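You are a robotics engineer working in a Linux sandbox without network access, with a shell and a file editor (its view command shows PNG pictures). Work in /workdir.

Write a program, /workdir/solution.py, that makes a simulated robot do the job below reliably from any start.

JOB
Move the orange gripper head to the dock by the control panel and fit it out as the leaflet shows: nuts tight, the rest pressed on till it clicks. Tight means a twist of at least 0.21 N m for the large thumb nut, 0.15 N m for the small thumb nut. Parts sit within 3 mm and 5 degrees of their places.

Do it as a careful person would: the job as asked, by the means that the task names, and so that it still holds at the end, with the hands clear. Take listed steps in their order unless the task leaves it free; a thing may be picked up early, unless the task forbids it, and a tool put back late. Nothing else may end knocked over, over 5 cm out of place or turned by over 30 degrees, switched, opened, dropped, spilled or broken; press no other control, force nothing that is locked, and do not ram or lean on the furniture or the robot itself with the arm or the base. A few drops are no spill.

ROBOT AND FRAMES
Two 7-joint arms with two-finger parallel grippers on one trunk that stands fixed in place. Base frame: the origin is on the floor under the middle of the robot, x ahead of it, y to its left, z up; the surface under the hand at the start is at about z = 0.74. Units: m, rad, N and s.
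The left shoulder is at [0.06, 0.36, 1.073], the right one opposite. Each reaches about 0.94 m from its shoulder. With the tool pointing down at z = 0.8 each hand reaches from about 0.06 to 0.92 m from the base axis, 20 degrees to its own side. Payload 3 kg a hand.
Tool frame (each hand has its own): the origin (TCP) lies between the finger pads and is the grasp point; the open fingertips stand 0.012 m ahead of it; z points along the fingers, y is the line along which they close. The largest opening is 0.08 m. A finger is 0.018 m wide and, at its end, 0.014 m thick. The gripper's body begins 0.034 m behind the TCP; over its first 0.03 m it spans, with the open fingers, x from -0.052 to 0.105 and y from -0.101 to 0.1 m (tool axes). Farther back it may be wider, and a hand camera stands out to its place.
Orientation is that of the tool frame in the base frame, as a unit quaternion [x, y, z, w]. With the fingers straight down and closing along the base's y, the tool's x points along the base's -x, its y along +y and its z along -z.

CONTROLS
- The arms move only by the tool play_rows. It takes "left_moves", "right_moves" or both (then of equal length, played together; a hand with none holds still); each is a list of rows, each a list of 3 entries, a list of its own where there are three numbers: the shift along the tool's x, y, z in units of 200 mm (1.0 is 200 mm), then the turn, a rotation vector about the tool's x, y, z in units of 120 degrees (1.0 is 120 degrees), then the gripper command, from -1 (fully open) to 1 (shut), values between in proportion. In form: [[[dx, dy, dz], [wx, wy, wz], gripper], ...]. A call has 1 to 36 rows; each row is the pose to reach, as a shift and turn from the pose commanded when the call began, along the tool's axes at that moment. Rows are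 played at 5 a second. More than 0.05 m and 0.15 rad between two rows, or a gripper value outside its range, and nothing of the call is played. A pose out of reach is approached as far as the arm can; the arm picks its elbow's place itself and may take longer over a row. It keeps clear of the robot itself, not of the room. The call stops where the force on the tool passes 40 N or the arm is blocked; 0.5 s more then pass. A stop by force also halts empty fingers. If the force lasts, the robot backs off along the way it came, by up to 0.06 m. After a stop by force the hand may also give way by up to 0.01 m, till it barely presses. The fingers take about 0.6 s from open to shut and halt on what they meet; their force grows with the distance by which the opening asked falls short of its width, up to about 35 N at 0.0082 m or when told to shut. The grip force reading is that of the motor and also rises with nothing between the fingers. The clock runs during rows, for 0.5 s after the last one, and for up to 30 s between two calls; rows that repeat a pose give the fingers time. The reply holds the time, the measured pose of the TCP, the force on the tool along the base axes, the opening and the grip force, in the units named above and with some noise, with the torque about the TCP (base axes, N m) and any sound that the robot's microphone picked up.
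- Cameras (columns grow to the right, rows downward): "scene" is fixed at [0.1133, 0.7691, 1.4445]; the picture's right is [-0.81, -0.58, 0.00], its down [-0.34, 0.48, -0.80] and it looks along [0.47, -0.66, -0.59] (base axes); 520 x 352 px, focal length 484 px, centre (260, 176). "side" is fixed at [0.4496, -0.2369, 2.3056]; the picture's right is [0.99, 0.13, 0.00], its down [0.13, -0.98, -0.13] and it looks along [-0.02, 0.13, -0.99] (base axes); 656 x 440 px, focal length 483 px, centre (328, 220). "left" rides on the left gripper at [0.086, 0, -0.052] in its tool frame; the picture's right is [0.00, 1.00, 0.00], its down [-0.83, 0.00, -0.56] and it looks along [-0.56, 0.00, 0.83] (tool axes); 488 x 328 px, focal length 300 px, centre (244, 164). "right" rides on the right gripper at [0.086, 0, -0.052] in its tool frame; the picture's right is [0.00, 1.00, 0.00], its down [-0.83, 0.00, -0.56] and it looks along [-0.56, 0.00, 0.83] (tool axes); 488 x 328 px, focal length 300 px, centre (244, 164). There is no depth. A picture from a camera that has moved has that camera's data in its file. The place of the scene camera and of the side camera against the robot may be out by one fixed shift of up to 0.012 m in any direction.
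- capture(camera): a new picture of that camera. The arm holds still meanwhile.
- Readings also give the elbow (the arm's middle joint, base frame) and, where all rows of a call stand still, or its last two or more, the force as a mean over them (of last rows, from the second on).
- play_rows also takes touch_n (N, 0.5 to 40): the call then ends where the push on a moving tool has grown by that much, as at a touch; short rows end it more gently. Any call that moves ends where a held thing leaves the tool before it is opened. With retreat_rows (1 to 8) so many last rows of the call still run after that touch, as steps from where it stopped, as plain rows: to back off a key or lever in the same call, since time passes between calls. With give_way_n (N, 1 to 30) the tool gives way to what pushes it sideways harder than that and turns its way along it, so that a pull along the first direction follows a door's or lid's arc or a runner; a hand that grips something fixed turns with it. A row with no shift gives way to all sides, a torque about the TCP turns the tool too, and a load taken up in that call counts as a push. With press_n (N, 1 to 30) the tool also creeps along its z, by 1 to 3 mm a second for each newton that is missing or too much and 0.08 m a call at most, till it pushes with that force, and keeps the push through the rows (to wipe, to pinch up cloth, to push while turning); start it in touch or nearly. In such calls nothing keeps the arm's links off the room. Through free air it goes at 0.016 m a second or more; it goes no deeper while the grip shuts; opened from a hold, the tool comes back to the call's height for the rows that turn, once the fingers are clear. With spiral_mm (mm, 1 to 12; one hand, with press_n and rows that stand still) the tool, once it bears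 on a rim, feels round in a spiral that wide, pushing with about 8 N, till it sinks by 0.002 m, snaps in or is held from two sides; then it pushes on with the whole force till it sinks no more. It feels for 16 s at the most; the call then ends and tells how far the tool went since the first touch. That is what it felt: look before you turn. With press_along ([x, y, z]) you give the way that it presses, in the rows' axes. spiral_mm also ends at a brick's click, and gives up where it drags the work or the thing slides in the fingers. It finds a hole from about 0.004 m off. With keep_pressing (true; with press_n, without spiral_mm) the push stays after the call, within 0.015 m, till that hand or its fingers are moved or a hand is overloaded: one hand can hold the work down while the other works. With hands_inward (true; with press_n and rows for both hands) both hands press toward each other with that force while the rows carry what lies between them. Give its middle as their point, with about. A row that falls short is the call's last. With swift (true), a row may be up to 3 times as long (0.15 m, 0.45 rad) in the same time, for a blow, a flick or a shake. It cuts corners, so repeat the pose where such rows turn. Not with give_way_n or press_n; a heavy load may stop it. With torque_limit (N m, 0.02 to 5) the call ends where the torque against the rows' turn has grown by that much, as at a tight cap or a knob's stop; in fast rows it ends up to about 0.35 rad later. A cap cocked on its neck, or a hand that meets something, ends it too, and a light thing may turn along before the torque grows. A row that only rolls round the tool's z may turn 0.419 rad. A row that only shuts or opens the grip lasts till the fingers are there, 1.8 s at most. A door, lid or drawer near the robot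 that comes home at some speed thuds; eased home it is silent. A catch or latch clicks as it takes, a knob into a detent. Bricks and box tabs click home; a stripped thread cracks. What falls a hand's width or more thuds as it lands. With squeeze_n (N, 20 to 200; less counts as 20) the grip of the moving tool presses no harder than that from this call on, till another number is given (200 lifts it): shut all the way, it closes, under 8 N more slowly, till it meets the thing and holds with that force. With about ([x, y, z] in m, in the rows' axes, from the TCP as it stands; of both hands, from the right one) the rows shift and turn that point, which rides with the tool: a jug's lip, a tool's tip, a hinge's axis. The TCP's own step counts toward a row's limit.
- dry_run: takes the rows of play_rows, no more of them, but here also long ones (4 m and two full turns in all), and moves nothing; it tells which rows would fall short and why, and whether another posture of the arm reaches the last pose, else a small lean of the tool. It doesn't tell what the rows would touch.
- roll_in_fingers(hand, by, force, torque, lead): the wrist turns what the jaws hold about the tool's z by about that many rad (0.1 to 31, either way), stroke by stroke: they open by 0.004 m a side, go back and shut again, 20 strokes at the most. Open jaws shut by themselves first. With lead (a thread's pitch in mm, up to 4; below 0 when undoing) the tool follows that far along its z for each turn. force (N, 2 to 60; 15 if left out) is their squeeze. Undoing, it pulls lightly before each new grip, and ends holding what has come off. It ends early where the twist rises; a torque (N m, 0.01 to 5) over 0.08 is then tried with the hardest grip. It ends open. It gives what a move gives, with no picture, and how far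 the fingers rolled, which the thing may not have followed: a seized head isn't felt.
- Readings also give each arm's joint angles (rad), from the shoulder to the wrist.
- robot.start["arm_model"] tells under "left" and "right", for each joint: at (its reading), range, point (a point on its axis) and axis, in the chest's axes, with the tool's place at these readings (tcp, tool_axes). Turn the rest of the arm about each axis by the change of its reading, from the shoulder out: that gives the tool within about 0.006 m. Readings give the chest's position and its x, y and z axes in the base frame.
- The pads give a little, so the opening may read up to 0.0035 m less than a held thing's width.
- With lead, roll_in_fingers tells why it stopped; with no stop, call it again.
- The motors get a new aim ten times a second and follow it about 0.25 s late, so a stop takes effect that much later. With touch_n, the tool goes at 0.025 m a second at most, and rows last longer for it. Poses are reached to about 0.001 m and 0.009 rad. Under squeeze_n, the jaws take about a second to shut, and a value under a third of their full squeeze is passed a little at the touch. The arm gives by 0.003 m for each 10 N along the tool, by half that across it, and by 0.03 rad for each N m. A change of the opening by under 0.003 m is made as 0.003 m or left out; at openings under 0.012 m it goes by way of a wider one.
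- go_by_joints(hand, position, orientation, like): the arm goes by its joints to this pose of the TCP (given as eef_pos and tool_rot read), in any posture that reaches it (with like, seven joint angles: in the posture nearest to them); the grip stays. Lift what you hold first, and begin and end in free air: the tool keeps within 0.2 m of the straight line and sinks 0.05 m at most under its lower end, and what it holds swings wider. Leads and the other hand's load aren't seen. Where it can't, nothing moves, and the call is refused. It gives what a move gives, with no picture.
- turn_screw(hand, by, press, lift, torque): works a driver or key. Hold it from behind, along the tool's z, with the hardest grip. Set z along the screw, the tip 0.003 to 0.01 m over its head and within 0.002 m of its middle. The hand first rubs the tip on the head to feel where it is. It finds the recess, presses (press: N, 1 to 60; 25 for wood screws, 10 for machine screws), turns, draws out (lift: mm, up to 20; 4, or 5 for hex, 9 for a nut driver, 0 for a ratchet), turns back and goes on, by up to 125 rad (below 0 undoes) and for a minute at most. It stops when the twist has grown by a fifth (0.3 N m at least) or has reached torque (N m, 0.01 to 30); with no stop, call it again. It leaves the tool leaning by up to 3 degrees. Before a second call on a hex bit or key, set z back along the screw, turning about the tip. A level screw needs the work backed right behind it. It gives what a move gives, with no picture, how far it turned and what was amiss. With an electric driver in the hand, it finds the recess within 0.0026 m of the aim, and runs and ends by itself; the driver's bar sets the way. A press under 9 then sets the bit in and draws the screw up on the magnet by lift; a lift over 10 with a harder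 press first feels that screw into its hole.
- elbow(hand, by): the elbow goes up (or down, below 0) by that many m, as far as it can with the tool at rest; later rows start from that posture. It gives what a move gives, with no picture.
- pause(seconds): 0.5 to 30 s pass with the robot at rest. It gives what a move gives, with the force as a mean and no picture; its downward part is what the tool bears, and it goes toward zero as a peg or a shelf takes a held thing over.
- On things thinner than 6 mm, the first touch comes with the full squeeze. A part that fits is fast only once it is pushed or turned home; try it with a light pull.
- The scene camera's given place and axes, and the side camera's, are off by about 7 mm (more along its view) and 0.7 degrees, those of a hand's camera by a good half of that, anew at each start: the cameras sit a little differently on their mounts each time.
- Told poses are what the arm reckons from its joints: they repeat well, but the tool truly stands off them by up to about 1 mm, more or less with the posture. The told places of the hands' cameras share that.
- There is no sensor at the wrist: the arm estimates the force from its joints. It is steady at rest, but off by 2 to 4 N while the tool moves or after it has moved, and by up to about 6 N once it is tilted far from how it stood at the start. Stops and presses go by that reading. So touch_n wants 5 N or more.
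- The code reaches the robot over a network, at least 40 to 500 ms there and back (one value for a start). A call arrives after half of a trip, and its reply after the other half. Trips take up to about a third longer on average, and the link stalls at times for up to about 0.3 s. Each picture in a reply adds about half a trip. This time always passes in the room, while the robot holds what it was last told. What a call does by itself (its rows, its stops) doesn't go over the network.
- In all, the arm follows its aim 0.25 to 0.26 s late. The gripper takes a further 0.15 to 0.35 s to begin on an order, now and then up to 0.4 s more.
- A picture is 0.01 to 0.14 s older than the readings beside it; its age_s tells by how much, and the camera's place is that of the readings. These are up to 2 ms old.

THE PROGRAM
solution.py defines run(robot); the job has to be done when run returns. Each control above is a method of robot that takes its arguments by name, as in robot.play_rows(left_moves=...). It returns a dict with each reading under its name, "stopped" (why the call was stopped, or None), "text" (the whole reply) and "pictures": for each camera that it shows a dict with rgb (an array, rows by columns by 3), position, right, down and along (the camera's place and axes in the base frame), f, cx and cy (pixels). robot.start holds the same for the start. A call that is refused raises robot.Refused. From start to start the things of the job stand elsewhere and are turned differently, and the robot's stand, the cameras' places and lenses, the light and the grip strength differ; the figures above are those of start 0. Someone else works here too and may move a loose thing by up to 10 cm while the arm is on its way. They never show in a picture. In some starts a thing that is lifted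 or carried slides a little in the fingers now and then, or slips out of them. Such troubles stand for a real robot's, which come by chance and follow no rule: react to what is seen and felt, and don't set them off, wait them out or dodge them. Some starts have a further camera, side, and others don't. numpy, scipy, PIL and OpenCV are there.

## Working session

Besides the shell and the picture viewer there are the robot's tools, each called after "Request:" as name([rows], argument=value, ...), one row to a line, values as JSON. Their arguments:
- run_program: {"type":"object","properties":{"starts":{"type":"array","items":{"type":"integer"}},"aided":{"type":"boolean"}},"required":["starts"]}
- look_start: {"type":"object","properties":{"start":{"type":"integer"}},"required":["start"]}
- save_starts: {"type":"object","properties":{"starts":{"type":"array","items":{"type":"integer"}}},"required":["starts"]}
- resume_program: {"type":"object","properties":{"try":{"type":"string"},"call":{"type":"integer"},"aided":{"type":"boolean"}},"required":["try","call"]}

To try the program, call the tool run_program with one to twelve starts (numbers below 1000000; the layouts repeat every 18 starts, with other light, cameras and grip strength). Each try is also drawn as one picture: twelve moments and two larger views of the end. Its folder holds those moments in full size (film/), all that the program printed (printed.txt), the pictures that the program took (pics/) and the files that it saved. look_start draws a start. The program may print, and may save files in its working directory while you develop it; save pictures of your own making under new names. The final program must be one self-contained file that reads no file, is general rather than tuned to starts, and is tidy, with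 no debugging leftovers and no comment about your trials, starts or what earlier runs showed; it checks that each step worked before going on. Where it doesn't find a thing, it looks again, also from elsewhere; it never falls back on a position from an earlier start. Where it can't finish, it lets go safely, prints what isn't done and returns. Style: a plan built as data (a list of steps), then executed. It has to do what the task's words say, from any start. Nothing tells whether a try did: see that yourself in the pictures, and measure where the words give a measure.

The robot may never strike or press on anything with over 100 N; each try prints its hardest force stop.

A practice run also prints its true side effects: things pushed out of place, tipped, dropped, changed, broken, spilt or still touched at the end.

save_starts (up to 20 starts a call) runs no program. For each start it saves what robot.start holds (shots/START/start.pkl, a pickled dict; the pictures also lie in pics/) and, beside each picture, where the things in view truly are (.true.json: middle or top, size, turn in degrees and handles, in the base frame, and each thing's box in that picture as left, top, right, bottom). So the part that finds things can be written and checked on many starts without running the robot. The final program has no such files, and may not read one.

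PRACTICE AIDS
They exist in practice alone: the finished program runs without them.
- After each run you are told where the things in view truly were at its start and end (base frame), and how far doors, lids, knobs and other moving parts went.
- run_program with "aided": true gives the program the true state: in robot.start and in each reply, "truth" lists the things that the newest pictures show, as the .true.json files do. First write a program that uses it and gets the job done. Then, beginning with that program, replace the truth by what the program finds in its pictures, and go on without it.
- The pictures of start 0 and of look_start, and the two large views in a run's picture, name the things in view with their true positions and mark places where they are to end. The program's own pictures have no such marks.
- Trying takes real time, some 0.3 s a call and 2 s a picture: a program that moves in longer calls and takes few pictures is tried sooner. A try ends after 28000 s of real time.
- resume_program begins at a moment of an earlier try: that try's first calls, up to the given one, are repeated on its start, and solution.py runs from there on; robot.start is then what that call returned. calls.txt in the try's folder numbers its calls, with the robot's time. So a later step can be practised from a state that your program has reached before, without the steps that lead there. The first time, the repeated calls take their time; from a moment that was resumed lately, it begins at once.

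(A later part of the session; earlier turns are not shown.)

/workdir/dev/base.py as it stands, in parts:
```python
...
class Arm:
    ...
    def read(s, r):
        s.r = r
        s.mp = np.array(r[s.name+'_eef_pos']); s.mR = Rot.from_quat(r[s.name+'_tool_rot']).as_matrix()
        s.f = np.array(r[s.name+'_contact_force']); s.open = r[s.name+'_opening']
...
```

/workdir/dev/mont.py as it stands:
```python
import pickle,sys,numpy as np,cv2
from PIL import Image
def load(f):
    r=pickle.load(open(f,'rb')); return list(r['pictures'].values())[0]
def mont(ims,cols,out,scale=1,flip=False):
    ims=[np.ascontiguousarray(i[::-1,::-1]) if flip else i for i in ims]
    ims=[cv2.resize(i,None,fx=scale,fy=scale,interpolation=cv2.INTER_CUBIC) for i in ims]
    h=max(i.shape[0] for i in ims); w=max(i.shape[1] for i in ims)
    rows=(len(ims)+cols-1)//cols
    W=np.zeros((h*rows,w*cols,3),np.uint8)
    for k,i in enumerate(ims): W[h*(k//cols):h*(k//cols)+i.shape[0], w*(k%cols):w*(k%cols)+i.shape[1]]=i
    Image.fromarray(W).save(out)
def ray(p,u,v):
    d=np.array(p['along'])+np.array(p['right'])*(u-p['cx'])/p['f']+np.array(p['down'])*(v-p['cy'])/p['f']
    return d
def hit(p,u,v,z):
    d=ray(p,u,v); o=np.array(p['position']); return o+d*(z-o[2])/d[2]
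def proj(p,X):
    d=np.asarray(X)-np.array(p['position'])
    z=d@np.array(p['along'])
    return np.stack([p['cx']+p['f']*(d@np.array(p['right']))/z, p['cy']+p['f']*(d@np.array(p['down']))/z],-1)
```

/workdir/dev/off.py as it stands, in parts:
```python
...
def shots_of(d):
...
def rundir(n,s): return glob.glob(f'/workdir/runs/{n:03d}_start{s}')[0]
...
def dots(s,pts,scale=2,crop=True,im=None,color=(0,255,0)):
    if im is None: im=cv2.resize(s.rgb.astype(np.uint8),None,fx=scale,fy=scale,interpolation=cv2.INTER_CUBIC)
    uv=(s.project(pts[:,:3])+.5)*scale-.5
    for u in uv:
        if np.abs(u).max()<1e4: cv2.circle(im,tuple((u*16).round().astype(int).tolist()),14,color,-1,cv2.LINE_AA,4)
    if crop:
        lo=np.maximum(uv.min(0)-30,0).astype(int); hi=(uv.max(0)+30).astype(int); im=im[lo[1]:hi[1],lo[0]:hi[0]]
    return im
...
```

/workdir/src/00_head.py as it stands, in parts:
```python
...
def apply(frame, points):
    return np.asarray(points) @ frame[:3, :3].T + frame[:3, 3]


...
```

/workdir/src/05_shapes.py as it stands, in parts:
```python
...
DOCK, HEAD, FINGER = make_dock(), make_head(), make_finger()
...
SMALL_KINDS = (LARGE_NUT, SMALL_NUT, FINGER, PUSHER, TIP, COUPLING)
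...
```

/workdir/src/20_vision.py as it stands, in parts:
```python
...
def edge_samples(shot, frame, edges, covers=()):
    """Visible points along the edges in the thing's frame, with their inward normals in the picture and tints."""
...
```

```bash
cd /workdir; cut -c1-210 runs/014_start40/notes.txt | grep -v "hover\|force on the tool changed\|it sank and" | head -150
```

```text
17 t=18 calibrated: arm=left mount=[3.0 -2.5 -7.1 y0.1 t0.0] dock=[580.2 40.4 759.7 y-0.1 t0.0] share=0.982
17 t=18 tones: arm=left tones=[0.02800000086426735, -0.07270000129938126, 4.670100212097168]
40 t=48 calibrated: arm=right mount=[-4.7 -1.5 2.3 y0.3 t0.2] dock=[579.6 42.1 760.0 y-0.2 t0.0] share=0.967
40 t=48 tones: arm=right tones=[0.05829999968409538, -0.10809999704360962, 4.33489990234375]
48 t=56 move: kind=orange gripper head arm=left cost=0.338 at=[638.3 259.1 749.5 y6.3 t5.8]
54 t=72 close: kind=orange gripper head was=[636.9 256.4 748.8 y7.1 t6.0] seen=[637.4 256.1 749.0 y7.1 t6.0] share=0.866
57 t=75 gripped: kind=orange gripper head held=[0.1 0.0 49.0 y-0.2 t0.2] opening=0.056
59 t=80 in hand: kind=orange gripper head change=[0.0, -0.0001, 0.0001, 0.0008, 0.0006, 0.0058] share=0.898 held=[0.1 0.0 49.0 y-0.2 t0.2]
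64 t=86 lowered: kind=orange gripper head tool=[580.4 40.3 808.7 y-89.9 t0.2] at=[580.2 39.8 809.5 y-89.7 t0.3] seat=[580.2 40.4 759.7 y89.9 t0.0]
67 t=89 seated: kind=orange gripper head was=[580.2 40.4 759.7 y89.9 t0.0] seen=[580.6 40.3 760.0 y90.1 t0.2] share=0.902
67 t=89 move: kind=large thumb nut arm=left cost=0.478 at=[389.2 -214.8 740.0 y-0.0 t0.0]
72 t=98 close: kind=large thumb nut was=[387.8 -219.7 740.0 y0.0 t0.0] seen=[387.2 -221.2 740.0 y0.0 t0.0] share=0.877
77 t=103 gripped: kind=large thumb nut held=[-0.6 0.0 18.2 y-105.1 t0.3] opening=0.029
79 t=108 in hand: kind=large thumb nut change=[-0.0004, -0.0002, 0.0, 0.0001, 0.0003, 0.0] share=0.879 held=[-0.6 0.0 18.2 y-105.1 t0.3]
79 t=108 base: kind=orange gripper head was=[580.6 40.3 759.7 y90.1 t0.0] seen=[580.0 39.5 759.8 y90.2 t0.0] share=0.593
83 t=112 lowered: kind=large thumb nut tool=[511.2 39.5 786.1 y0.1 t0.3] at=[511.9 39.8 798.8 y-0.1 t0.3] seat=[512.0 39.2 767.8 y90.2 t0.0]
84 t=117 pressed: tool=[511.2 39.5 786.1 y0.1 t0.3] at=[512.5 40.2 793.9 y-0.1 t0.2] heard=
84 t=117 sweep: low=-0.390 high=0.390
131 t=268 stroked: at=[513.6 39.4 784.6 y-22.3 t0.2] tool=[511.2 39.5 786.1 y0.1 t0.3]
134 t=277 rolled: rose=False at=[512.8 40.3 785.9 y-22.3 t0.2]
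137 t=287 rolled: rose=False at=[513.8 39.4 785.7 y-22.3 t0.2]
140 t=296 rolled: rose=False at=[512.9 40.2 786.3 y-22.4 t0.5]
    143 roll_in_fingers: the twist at the wrist rose to the torque asked for | 
143 t=315 rolled: rose=True at=[513.1 40.2 786.2 y12.6 t0.1]
164 t=333 twists: idle=[0.0, 0.04, -0.01, 0.08, 0.0, -0.01] readings=[0.26, 0.47, 0.32, 0.44, 0.58, 0.65, 0.58, 0.58, 0.52, 0.52, 0.39, 0.46]
167 t=335 seated: kind=large thumb nut was=[512.0 39.2 767.8 y90.2 t0.0] seen=[512.1 40.1 767.8 y90.2 t0.0] share=1.000
167 t=335 move: kind=large thumb nut arm=left cost=0.619 at=[412.1 -155.1 740.0 y-0.0 t0.0]
172 t=344 close: kind=large thumb nut was=[411.3 -156.2 740.0 y-0.0 t0.0] seen=[411.1 -157.4 740.0 y0.0 t0.0] share=0.938
177 t=349 gripped: kind=large thumb nut held=[-0.4 0.0 18.5 y-105.0 t0.3] opening=0.029
179 t=356 in hand: kind=large thumb nut change=[-0.0006, -0.0002, 0.0001, 0.0, 0.0006, 0.0] share=1.000 held=[-0.4 0.0 18.5 y-105.0 t0.3]
179 t=356 base: kind=orange gripper head was=[580.6 40.3 759.7 y90.1 t0.0] seen=[580.3 40.5 759.5 y90.1 t0.0] share=0.582
182 t=359 lowered: kind=large thumb nut tool=[647.3 40.8 786.1 y0.1 t0.3] at=[648.6 40.0 794.3 y0.1 t0.5] seat=[648.3 40.5 767.5 y90.1 t0.0]
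182 t=359 sweep: low=-0.390 high=0.390
229 t=510 stroked: at=[649.6 39.3 784.9 y-22.3 t0.1] tool=[647.3 40.8 786.1 y0.1 t0.3]
232 t=520 rolled: rose=False at=[649.9 39.1 786.0 y-22.5 t0.2]
235 t=530 rolled: rose=False at=[649.5 39.5 785.8 y-21.9 t0.2]
238 t=540 rolled: rose=False at=[649.1 39.6 786.2 y-22.1 t0.1]
    241 roll_in_fingers: the twist at the wrist rose to the torque asked for | 
241 t=556 rolled: rose=True at=[650.3 40.6 786.3 y11.5 t0.2]
262 t=574 twists: idle=[0.09, -0.04, 0.0, 0.01, -0.03, -0.02] readings=[0.41, 0.33, 0.34, 0.36, 0.63, 0.49, 0.55, 0.69, 0.54, 0.59, 0.32, 0.36]
265 t=576 seated: kind=large thumb nut was=[648.3 40.5 767.5 y90.1 t0.0] seen=[648.1 39.7 767.4 y90.1 t0.0] share=1.000
265 t=576 move: kind=gripper finger arm=right cost=0.526 at=[590.8 -268.1 740.0 y46.0 t0.0]
271 t=591 close: kind=gripper finger was=[588.3 -270.5 740.0 y45.7 t0.0] seen=[588.5 -270.3 740.0 y47.3 t0.0] share=0.796
273 t=593 gripped: kind=gripper finger held=[5.0 0.0 15.1 y-0.1 t0.1] opening=0.022
275 t=598 in hand: kind=gripper finger change=[0.0001, 0.0003, -0.0004, -0.004, -0.0141, 0.0249] share=0.862 held=[5.0 0.0 15.1 y-0.1 t0.1]
275 t=598 base: kind=orange gripper head was=[580.6 40.3 759.7 y90.1 t0.0] seen=[579.5 40.2 759.9 y89.9 t0.0] share=0.698
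277 t=601 lowered: kind=gripper finger tool=[580.0 89.3 835.6 y91.2 t0.7] at=[580.6 89.3 836.0 y91.8 t0.5] seat=[579.6 84.2 820.9 y89.9 t0.0]
280 t=603 seated: kind=gripper finger was=[579.6 84.2 820.9 y89.9 t0.0] seen=[580.3 83.9 820.8 y90.6 t0.1] share=0.803
280 t=603 move: kind=gripper finger arm=right cost=0.594 at=[600.9 -421.7 740.0 y131.1 t0.0]
285 t=614 close: kind=gripper finger was=[600.7 -423.7 740.0 y131.5 t0.0] seen=[601.3 -424.7 740.0 y130.7 t0.0] share=0.845
290 t=618 gripped: kind=gripper finger held=[-5.4 0.0 15.7 y-179.7 t0.4] opening=0.022
292 t=625 in hand: kind=gripper finger change=[-0.0002, 0.0006, 0.0002, 0.0026, -0.0021, -0.002] share=1.000 held=[-5.4 0.0 15.7 y-179.7 t0.4]
292 t=625 base: kind=orange gripper head was=[580.6 40.3 759.7 y90.1 t0.0] seen=[580.0 40.2 760.1 y90.0 t0.1] share=0.755
294 t=629 lowered: kind=gripper finger tool=[580.6 -9.4 837.1 y90.1 t0.1] at=[580.7 -9.0 836.6 y90.3 t0.0] seat=[580.0 -3.7 821.1 y-90.0 t0.1]
297 t=631 seated: kind=gripper finger was=[580.0 -3.7 821.1 y-90.0 t0.1] seen=[580.4 -5.0 821.4 y-90.8 t0.2] share=0.932
297 t=631 move: kind=small thumb nut arm=right cost=0.301 at=[506.2 -159.0 740.0 y-0.0 t0.0]
302 t=638 close: kind=small thumb nut was=[505.3 -158.3 740.0 y0.0 t0.0] seen=[505.4 -158.3 740.0 y0.0 t0.0] share=0.865
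305 t=642 gripped: kind=small thumb nut held=[0.1 0.0 18.0 y74.9 t0.1] opening=0.020
307 t=646 in hand: kind=small thumb nut change=[-0.0013, 0.0002, -0.0001, -0.0002, -0.0001, 0.0] share=0.789 held=[0.1 0.0 18.0 y74.9 t0.1]
307 t=646 base: kind=orange gripper head was=[580.6 40.3 759.7 y90.1 t0.0] seen=[579.4 39.6 759.7 y89.9 t0.0] share=0.429
310 t=650 lowered: kind=small thumb nut tool=[580.7 97.2 852.6 y90.0 t0.1] at=[580.2 98.3 859.0 y90.0 t0.1] seat=[580.5 98.3 834.7 y90.1 t0.0]
310 t=650 sweep: low=-1.250 high=1.250
325 t=724 stroked: at=[580.8 98.3 853.7 y18.1 t0.1] tool=[580.7 97.2 852.6 y90.0 t0.1]
328 t=740 rolled: rose=False at=[580.8 98.3 852.8 y19.1 t0.3]
331 t=754 rolled: rose=False at=[581.2 98.3 851.9 y18.4 t0.3]
    334 roll_in_fingers: the twist at the wrist rose to the torque asked for | 
334 t=776 rolled: rose=True at=[580.2 98.2 852.3 y127.5 t0.4]
355 t=795 twists: idle=[0.03, 0.05, 0.02, 0.04, 0.06, 0.1] readings=[0.24, 0.3, 0.29, 0.33, 0.22, 0.25, 0.25, 0.27, 0.24, 0.16, 0.17, 0.33]
358 t=797 seated: kind=small thumb nut was=[580.5 98.3 834.7 y90.1 t0.0] seen=[579.8 98.2 834.6 y90.1 t0.0] share=0.712
358 t=797 relay: kind=small thumb nut arm=right cost=2.405 to=[530.0 -130.0 740.0 y-0.0 t0.0]
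363 t=806 close: kind=small thumb nut was=[584.2 -83.9 740.0 y0.0 t0.0] seen=[584.0 -81.6 740.0 y-0.0 t0.0] share=0.671
365 t=808 gripped: kind=small thumb nut held=[3.3 0.0 19.0 y89.9 t10.2] opening=0.020
367 t=811 in hand: kind=small thumb nut change=[0.0003, 0.0001, 0.0, 0.0001, 0.0001, -0.0] share=0.684 held=[3.3 0.0 19.0 y89.9 t10.2]
371 t=817 move: kind=small thumb nut arm=right cost=0.316 at=[530.1 -130.5 740.0 y-0.0 t0.0]
376 t=824 close: kind=small thumb nut was=[529.8 -130.4 740.0 y-0.0 t0.0] seen=[529.6 -130.3 740.0 y-0.0 t0.0] share=0.892
378 t=826 gripped: kind=small thumb nut held=[0.2 0.0 19.2 y75.0 t0.1] opening=0.020
380 t=830 in hand: kind=small thumb nut change=[-0.0004, 0.0001, 0.0001, -0.0002, 0.0002, -0.0] share=0.875 held=[0.2 0.0 19.2 y75.0 t0.1]
380 t=830 base: kind=orange gripper head was=[580.6 40.3 759.7 y90.1 t0.0] seen=[580.2 40.6 760.0 y89.9 t0.1] share=0.635
383 t=834 lowered: kind=small thumb nut tool=[580.1 -17.5 854.3 y75.0 t0.2] at=[580.9 -16.8 860.1 y74.5 t0.5] seat=[580.1 -17.3 835.1 y89.9 t0.1]
383 t=834 sweep: low=-1.250 high=1.250
398 t=907 stroked: at=[581.5 -17.8 855.1 y3.6 t0.2] tool=[580.1 -17.5 854.3 y75.0 t0.2]
401 t=923 rolled: rose=False at=[582.1 -17.8 854.7 y3.3 t0.1]
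404 t=937 rolled: rose=False at=[580.5 -18.3 853.7 y3.3 t0.2]
407 t=953 rolled: rose=False at=[580.2 -17.8 853.9 y3.2 t0.3]
428 t=974 twists: idle=[0.01, 0.06, 0.04, 0.03, 0.05, 0.0] readings=[0.18, 0.27, 0.34, 0.33, 0.45, 0.39, 0.3, 0.4, 0.33, 0.35, 0.27, 0.19]
431 t=977 seated: kind=small thumb nut was=[580.1 -17.3 835.1 y89.9 t0.1] seen=[580.1 -16.8 834.8 y89.9 t0.1] share=0.745
431 t=977 move: kind=yellow part pusher arm=left cost=3.777 at=[703.7 80.3 740.0 y-0.0 t0.0]
438 t=998 close: kind=yellow part pusher was=[700.6 78.1 740.0 y0.0 t0.0] seen=[700.0 78.1 740.0 y-0.0 t0.0] share=0.732
443 t=1003 gripped: kind=yellow part pusher held=[-0.2 0.0 35.8 y-150.0 t0.2] opening=0.031
445 t=1009 in hand: kind=yellow part pusher change=[0.0007, -0.0003, -0.0, -0.0001, 0.0012, -0.0] share=0.691 held=[-0.2 0.0 35.8 y-150.0 t0.2]
445 t=1009 base: kind=orange gripper head was=[580.6 40.3 759.7 y90.1 t0.0] seen=[580.0 40.3 759.8 y89.9 t0.0] share=0.669
447 t=1012 lowered: kind=yellow part pusher tool=[580.2 39.7 850.6 y-90.1 t0.2] at=[580.2 38.9 856.1 y-90.3 t0.1] seat=[580.0 40.3 814.8 y89.9 t0.0]
448 t=1019 pressed: tool=[580.2 39.7 850.6 y-90.1 t0.2] at=[580.4 38.6 851.6 y-90.4 t0.7] heard=snap
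451 t=1021 seated: kind=yellow part pusher was=[580.0 40.3 814.8 y89.9 t0.0] seen=[580.6 39.8 814.8 y89.9 t0.1] share=0.844
451 t=1021 move: kind=black finger tip arm=right cost=0.458 at=[421.2 -358.1 740.0 y0.0 t0.0]
457 t=1034 close: kind=black finger tip was=[422.1 -361.6 740.0 y-0.0 t0.0] seen=[422.5 -361.1 740.0 y-0.0 t0.0] share=1.000
461 t=1038 gripped: kind=black finger tip held=[0.1 0.0 28.6 y44.9 t0.1] opening=0.014
463 t=1044 in hand: kind=black finger tip change=[-0.0007, 0.0005, -0.0, -0.0014, -0.0002, 0.0] share=1.000 held=[0.1 0.0 28.6 y44.9 t0.1]
463 t=1044 base: kind=gripper finger was=[580.3 83.9 820.9 y90.6 t0.0] seen=[579.9 84.8 821.1 y90.7 t0.0] share=0.804
465 t=1046 lowered: kind=black finger tip tool=[610.0 67.2 863.7 y45.6 t0.1] at=[611.4 68.1 871.0 y45.7 t0.3] seat=[610.1 68.2 835.1 y90.7 t0.0]
466 t=1059 pressed: tool=[610.0 67.2 863.7 y45.6 t0.1] at=[611.7 68.6 863.2 y45.7 t0.5] heard=snap
469 t=1062 seated: kind=black finger tip was=[610.1 68.2 835.1 y90.7 t0.0] seen=[610.8 68.6 834.7 y90.7 t0.1] share=1.000
469 t=1062 move: kind=black finger tip arm=left cost=0.461 at=[419.2 44.7 740.0 y-0.0 t0.0]
475 t=1076 close: kind=black finger tip was=[420.1 43.0 740.0 y-0.0 t0.0] seen=[420.2 42.1 740.0 y0.0 t0.0] share=1.000
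478 t=1079 gripped: kind=black finger tip held=[0.0 0.0 28.8 y-90.2 t0.2] opening=0.014
480 t=1084 in hand: kind=black finger tip change=[-0.0004, -0.0002, -0.0001, 0.0004, 0.0001, 0.0] share=1.000 held=[0.0 0.0 28.8 y-90.2 t0.2]
480 t=1084 base: kind=gripper finger was=[580.4 -5.0 821.1 y-90.8 t0.0] seen=[580.3 -5.2 821.2 y-89.9 t0.0] share=0.935
482 t=1087 lowered: kind=black finger tip tool=[609.9 12.0 863.9 y-0.1 t0.2] at=[610.9 12.1 871.5 y-0.1 t0.2] seat=[610.3 11.9 835.2 y-89.9 t0.0]
483 t=1096 pressed: tool=[609.9 12.0 863.9 y-0.1 t0.2] at=[613.0 12.0 864.0 y0.2 t0.7] heard=snap
486 t=1098 seated: kind=black finger tip was=[610.3 11.9 835.2 y-89.9 t0.0] seen=[610.8 11.9 835.3 y-89.9 t0.1] share=0.942
486 t=1098 move: kind=black finger tip arm=right cost=0.484 at=[694.0 -375.1 740.0 y0.0 t0.0]
492 t=1111 close: kind=black finger tip was=[691.9 -374.9 740.0 y0.0 t0.0] seen=[692.2 -374.7 740.0 y-0.0 t0.0] share=1.000
497 t=1116 gripped: kind=black finger tip held=[0.6 0.0 29.1 y45.0 t0.5] opening=0.014
499 t=1122 in hand: kind=black finger tip change=[-0.0005, 0.0004, 0.0, -0.0011, -0.0001, 0.0] share=1.000 held=[0.6 0.0 29.1 y45.0 t0.5]
499 t=1122 base: kind=gripper finger was=[580.3 83.9 820.9 y90.6 t0.0] seen=[580.5 84.3 820.9 y90.4 t0.0] share=0.773
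503 t=1125 lowered: kind=black finger tip tool=[551.1 67.4 864.0 y135.4 t0.5] at=[551.2 68.0 875.9 y135.1 t0.2] seat=[550.7 67.1 834.9 y90.4 t0.0]
504 t=1129 pressed: tool=[551.1 67.4 864.0 y135.4 t0.5] at=[550.2 67.3 863.9 y135.2 t0.2] heard=snap
507 t=1131 seated: kind=black finger tip was=[550.7 67.1 834.9 y90.4 t0.0] seen=[550.3 66.7 834.5 y90.4 t0.1] share=1.000
507 t=1131 move: kind=black finger tip arm=right cost=0.583 at=[663.1 -272.7 740.0 y-0.0 t0.0]
512 t=1141 close: kind=black finger tip was=[662.7 -274.3 740.0 y0.0 t0.0] seen=[662.9 -273.8 740.0 y0.0 t0.0] share=1.000
517 t=1146 gripped: kind=black finger tip held=[0.5 0.0 29.2 y60.0 t0.1] opening=0.014
519 t=1151 in hand: kind=black finger tip change=[-0.0016, 0.0004, -0.0001, -0.001, -0.0004, 0.0] share=0.788 held=[0.5 0.0 29.2 y60.0 t0.1]
519 t=1151 base: kind=gripper finger was=[580.4 -5.0 821.1 y-90.8 t0.0] seen=[580.0 -5.0 821.2 y-89.8 t0.0] share=0.948
521 t=1153 lowered: kind=black finger tip tool=[550.1 10.8 864.4 y75.2 t0.1] at=[550.5 11.6 875.6 y75.2 t0.4] seat=[550.0 11.9 835.2 y-89.8 t0.0]
522 t=1157 pressed: tool=[550.1 10.8 864.4 y75.2 t0.1] at=[550.8 13.1 863.4 y75.3 t0.3] heard=snap
525 t=1160 seated: kind=black finger tip was=[550.0 11.9 835.2 y-89.8 t0.0] seen=[550.2 12.6 834.8 y-89.8 t0.1] share=0.873
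525 t=1160 move: kind=blue air coupling arm=right cost=1.135 at=[465.6 -224.0 740.0 y0.0 t0.0]
530 t=1168 close: kind=blue air coupling was=[465.6 -222.0 740.0 y-0.0 t0.0] seen=[465.5 -222.5 740.0 y0.0 t0.0] share=0.923
535 t=1172 gripped: kind=blue air coupling held=[-0.1 0.0 29.0 y59.7 t0.5] opening=0.017
537 t=1177 in hand: kind=blue air coupling change=[0.0003, 0.0003, -0.0, -0.0006, 0.0001, 0.0] share=0.619 held=[-0.1 0.0 29.0 y59.7 t0.5]
537 t=1177 base: kind=orange gripper head was=[580.6 40.3 759.7 y90.1 t0.0] seen=[580.5 40.2 759.9 y89.9 t0.1] share=0.500
539 t=1179 lowered: kind=blue air coupling tool=[580.8 -52.6 818.7 y89.8 t0.5] at=[581.0 -52.6 830.7 y89.9 t0.5] seat=[580.8 -52.7 789.7 y90.1 t0.0]
540 t=1183 pressed: tool=[580.8 -52.6 818.7 y89.8 t0.5] at=[580.8 -52.6 818.8 y89.7 t0.6] heard=snap
543 t=1186 seated: kind=blue air coupling was=[580.8 -52.7 789.7 y90.1 t0.0] seen=[580.5 -53.2 789.9 y90.1 t0.0] share=0.604
543 t=1186 move: kind=blue air coupling arm=right cost=1.340 at=[683.4 -110.3 740.0 y-0.0 t0.0]
548 t=1194 close: kind=blue air coupling was=[680.5 -109.8 740.0 y0.0 t0.0] seen=[681.0 -110.4 740.0 y0.0 t0.0] share=0.882
550 t=1196 gripped: kind=blue air coupling held=[-0.1 0.0 28.9 y15.1 t0.3] opening=0.017
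552 t=1203 in hand: kind=blue air coupling change=[0.0, 0.0, 0.0, 0.0, 0.0, 0.0] share=0.000 held=[-0.1 0.0 28.9 y15.1 t0.3]
552 t=1203 trouble: what=the blue air coupling does not sit in the fingers as it should
555 t=1206 in hand: kind=blue air coupling change=[-0.0004, 0.0004, 0.0, -0.001, -0.0001, 0.0] share=0.950 held=[-0.1 0.0 28.9 y15.1 t0.3]
559 t=1213 move: kind=blue air coupling arm=left cost=1.037 at=[450.7 190.6 740.0 y-0.0 t0.0]
565 t=1228 close: kind=blue air coupling was=[451.0 187.7 740.0 y-0.0 t0.0] seen=[450.6 188.4 740.0 y-0.0 t0.0] share=0.829
567 t=1230 gripped: kind=blue air coupling held=[0.2 0.0 28.8 y-75.0 t0.2] opening=0.017
569 t=1234 in hand: kind=blue air coupling change=[0.0003, -0.0001, -0.0, 0.0003, 0.0003, 0.0] share=0.756 held=[0.2 0.0 28.8 y-75.0 t0.2]
569 t=1234 base: kind=orange gripper head was=[580.6 40.3 759.7 y90.1 t0.0] seen=[580.3 39.5 760.1 y90.2 t0.0] share=0.543
571 t=1236 lowered: kind=blue air coupling tool=[580.2 131.9 818.8 y-89.9 t0.1] at=[580.3 131.6 829.7 y-90.2 t0.3] seat=[580.0 132.5 790.1 y90.2 t0.0]
572 t=1239 pressed: tool=[580.2 131.9 818.8 y-89.9 t0.1] at=[579.9 131.8 818.6 y-90.2 t0.3] heard=snap
575 t=1242 seated: kind=blue air coupling was=[580.0 132.5 790.1 y90.2 t0.0] seen=[579.9 133.1 790.3 y90.2 t0.0] share=0.760
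576 t=1246 end: 
```

View /workdir/runs/014_start40/film.png

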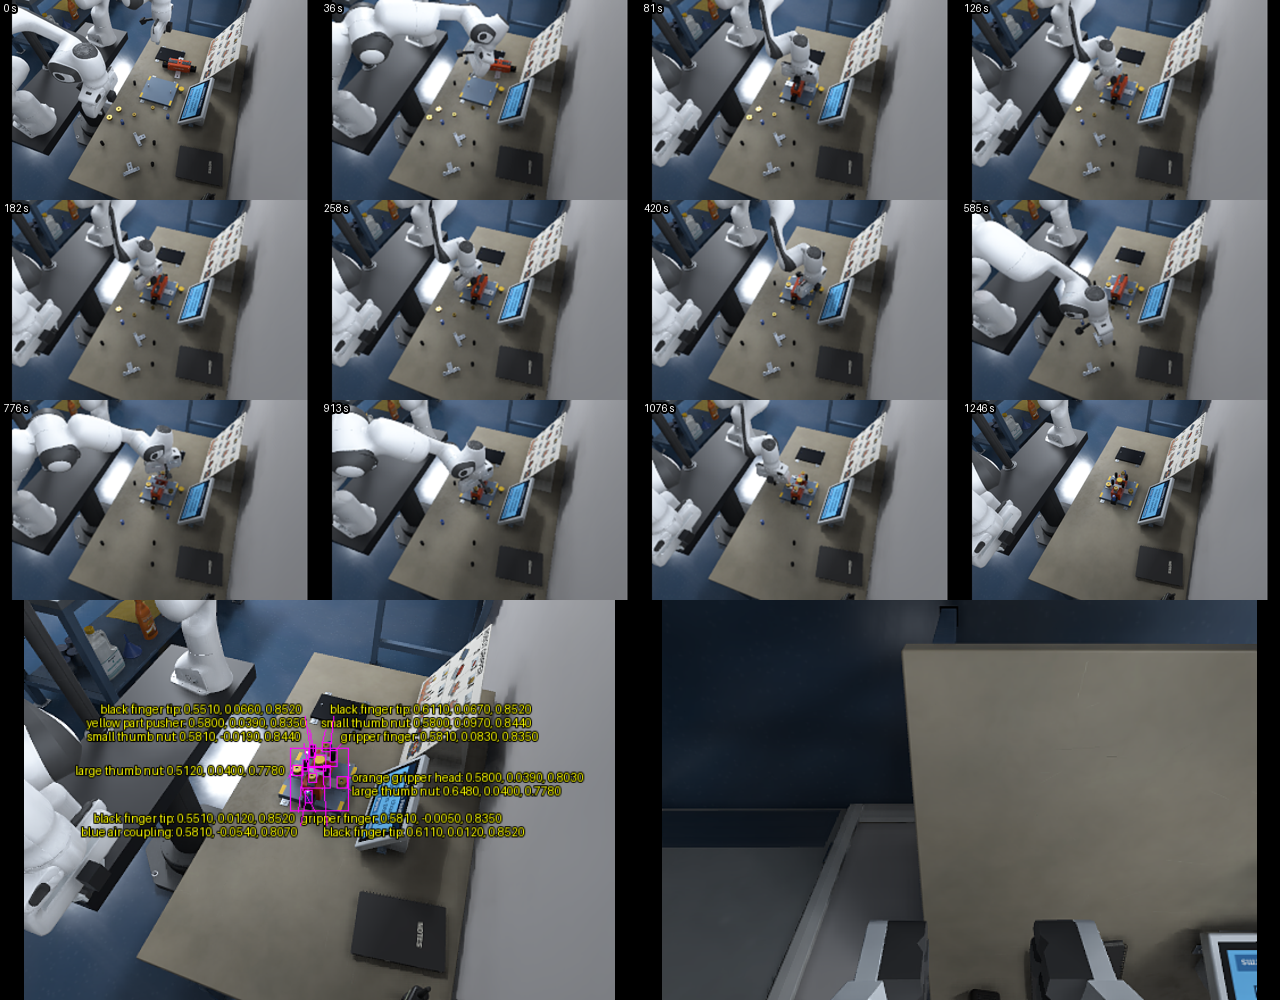

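```bash
cd /workdir; cat >> dev/off.py <<'E'
def shot_at(shots,call): return [s for s in shots if s.call<=call][-1]
def notes_of(log,tag=None): return [k for n,k,r in log if n=='note' and (tag is None or k['tag']==tag)]
def label(im,t): im=np.ascontiguousarray(im.astype(np.uint8)); cv2.putText(im,str(t),(4,16),0,0.5,(255,255,0),1,cv2.LINE_AA); return im
KIND={k.name:k for k in SMALL_KINDS+(HEAD,DOCK)}
def overlay(s,kind,frame,scale=1): 
    return dots(s,apply(frame,edge_samples(s,frame,kind.edges)[:,:3]),scale,False)
E
grep -B4 -A1 "trouble" runs/014_start43/notes.txt | cut -c1-230 | head -40;  grep -B3 "trouble" runs/014_start48/notes.txt | cut -c1-230 | head -14
cat > tmp/t17.py <<'E'
exec(open('/workdir/dev/off.py').read())
ims=[]
for st,calls in ((40,[552]),(36,[566]),(48,[571,80-6,307-6]),(43,[194,213,357-6,665-6])):
    arms,shots,log=shots_of(rundir(14,st))
    for c in calls:
        s=shot_at(shots,c); ims.append(label(s.rgb,f'{st} {s.call}'))
mont(ims,3,'tmp/a.png')
E
python3 tmp/t17.py
```

```text
186 t=419 hover: kind=large thumb nut was=[575.1 -64.7 740.0 y-0.0 t0.0] seen=(([573.2 -64.7 740.0 y-0.0 t0.0] 0.961))
189 t=425 close: kind=large thumb nut was=[573.2 -64.7 740.0 y-0.0 t0.0] seen=[573.5 -65.4 740.0 y-0.0 t0.0] share=0.907
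191 t=428 gripped: kind=large thumb nut held=[-0.3 0.0 19.1 y-60.1 t0.4] opening=0.029
194 t=438 in hand: kind=large thumb nut change=[0.0021, 0.0, 0.0001, -0.0001, 0.0001, -0.0] share=0.213 held=[-0.3 0.0 19.1 y-60.1 t0.4]
194 t=438 trouble: what=the large thumb nut does not sit in the fingers as it should
197 t=447 in hand: kind=large thumb nut change=[0.0036, 0.0006, 0.0001, -0.0004, -0.0, -0.0] share=0.484 held=[-0.3 0.0 19.1 y-60.1 t0.4]
--
203 t=456 hover: kind=large thumb nut was=[530.0 -91.0 740.0 y-0.0 t0.0] seen=(([530.1 -94.0 740.0 y-0.0 t0.0] 0.935))
206 t=462 close: kind=large thumb nut was=[530.1 -94.0 740.0 y-0.0 t0.0] seen=[530.2 -94.9 740.0 y-0.0 t0.0] share=0.945
211 t=469 gripped: kind=large thumb nut held=[-0.4 0.0 18.2 y-89.8 t0.3] opening=0.029
213 t=477 in hand: kind=large thumb nut change=[0.0024, 0.0, 0.0001, -0.0, -0.0002, 0.0] share=0.345 held=[-0.4 0.0 18.2 y-89.8 t0.3]
213 t=477 trouble: what=the large thumb nut does not sit in the fingers as it should
216 t=486 in hand: kind=large thumb nut change=[0.0033, 0.0007, 0.0001, -0.0004, -0.0, -0.0] share=0.492 held=[-0.4 0.0 18.2 y-89.8 t0.3]
--
346 t=872 pressed: tool=[680.3 91.0 836.0 y89.1 t1.0] at=[679.5 90.8 835.9 y88.7 t0.3] heard=
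349 t=875 seated: kind=gripper finger was=[680.6 96.5 820.7 y-90.4 t0.1] seen=[679.9 95.2 820.5 y-91.4 t0.2] share=0.872
349 t=875 relay: kind=gripper finger arm=right cost=1.239 to=[530.0 -130.0 740.0 y-0.0 t0.0]
351 t=878 hover: kind=gripper finger was=[788.7 -146.4 740.0 y177.7 t0.0] seen=()
357 t=889 trouble: what=the gripper finger was not where it was expected
357 t=889 relay: kind=gripper finger arm=right cost=1.265 to=[530.0 -130.0 740.0 y-0.0 t0.0]
--
653 t=1581 seated: kind=black finger tip was=[710.4 112.9 834.5 y-91.4 t0.0] seen=[710.5 113.0 834.3 y-91.4 t0.2] share=1.000
653 t=1581 relay: kind=black finger tip arm=left cost=3.345 to=[610.0 -30.0 740.0 y-0.0 t0.0]
655 t=1589 hover: kind=black finger tip was=[826.7 40.5 740.0 y0.0 t0.0] seen=(([827.9 38.7 740.0 y-0.0 t0.0] 0.874))
    657 play_rows: stopped in row 17 (left hand): the force on the tool changed by as much as was asked; the commanded pose now l | 
665 t=1612 trouble: what=the black finger tip was not where it was expected
665 t=1612 relay: kind=black finger tip arm=left cost=3.414 to=[610.0 -30.0 740.0 y-0.0 t0.0]
667 t=1620 hover: kind=black finger tip was=[827.7 39.5 740.0 y0.0 t0.0] seen=(([828.1 39.1 740.0 y-0.0 t0.0] 0.870))
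    669 play_rows: stopped in row 17 (left hand): the force on the tool changed by as much as was asked; the commanded pose now l | 
677 t=1644 trouble: what=the black finger tip was not where it was expected
677 t=1644 relay: kind=black finger tip arm=left cost=3.405 to=[610.0 -30.0 740.0 y-0.0 t0.0]
679 t=1651 hover: kind=black finger tip was=[827.6 39.5 740.0 y-0.0 t0.0] seen=(([828.0 38.9 740.0 y-0.0 t0.0] 0.876))
    681 play_rows: stopped in row 17 (left hand): the force on the tool changed by as much as was asked; the commanded pose now l | 
689 t=1675 trouble: what=the black finger tip was not where it was expected
689 t=1675 relay: kind=black finger tip arm=left cost=3.392 to=[610.0 -30.0 740.0 y-0.0 t0.0]
691 t=1682 hover: kind=black finger tip was=[827.4 39.4 740.0 y-0.0 t0.0] seen=(([827.9 38.8 740.0 y-0.0 t0.0] 0.871))
    693 play_rows: stopped in row 17 (left hand): the force on the tool changed by as much as was asked; the commanded pose now l | 
701 t=1706 trouble: what=the black finger tip was not where it was expected
701 t=1706 relay: kind=black finger tip arm=left cost=3.389 to=[610.0 -30.0 740.0 y-0.0 t0.0]
703 t=1714 hover: kind=black finger tip was=[827.4 39.5 740.0 y0.0 t0.0] seen=(([827.8 39.5 740.0 y-0.0 t0.0] 0.880))
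67 t=108 move: kind=large thumb nut arm=right cost=0.476 at=[585.0 -287.4 740.0 y-0.0 t0.0]
70 t=115 hover: kind=large thumb nut was=[585.0 -287.4 740.0 y-0.0 t0.0] seen=(([585.5 -287.7 740.0 y0.0 t0.0] 0.962))
73 t=122 close: kind=large thumb nut was=[585.5 -287.7 740.0 y0.0 t0.0] seen=[585.5 -287.7 740.0 y0.0 t0.0] share=0.000
80 t=134 trouble: what=the large thumb nut was not where it was expected
--
299 t=712 seated: kind=gripper finger was=[580.8 -104.7 820.7 y-89.8 t0.1] seen=[580.4 -105.1 820.5 y-89.6 t0.3] share=0.962
299 t=712 move: kind=gripper finger arm=right cost=12.100 at=[811.8 -377.1 740.0 y8.0 t0.0]
301 t=719 hover: kind=gripper finger was=[811.8 -377.1 740.0 y8.0 t0.0] seen=()
307 t=730 trouble: what=the gripper finger was not where it was expected
--
565 t=1312 close: kind=blue air coupling was=[541.9 -439.6 740.0 y-0.0 t0.0] seen=[541.9 -439.6 740.0 y-0.0 t0.0] share=0.927
569 t=1317 gripped: kind=blue air coupling held=[-0.3 0.0 29.1 y30.1 t0.4] opening=0.017
571 t=1324 in hand: kind=blue air coupling change=[0.0, 0.0, 0.0, 0.0, 0.0, 0.0] share=0.000 held=[-0.3 0.0 29.1 y30.1 t0.4]
571 t=1324 trouble: what=the blue air coupling does not sit in the fingers as it should
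```

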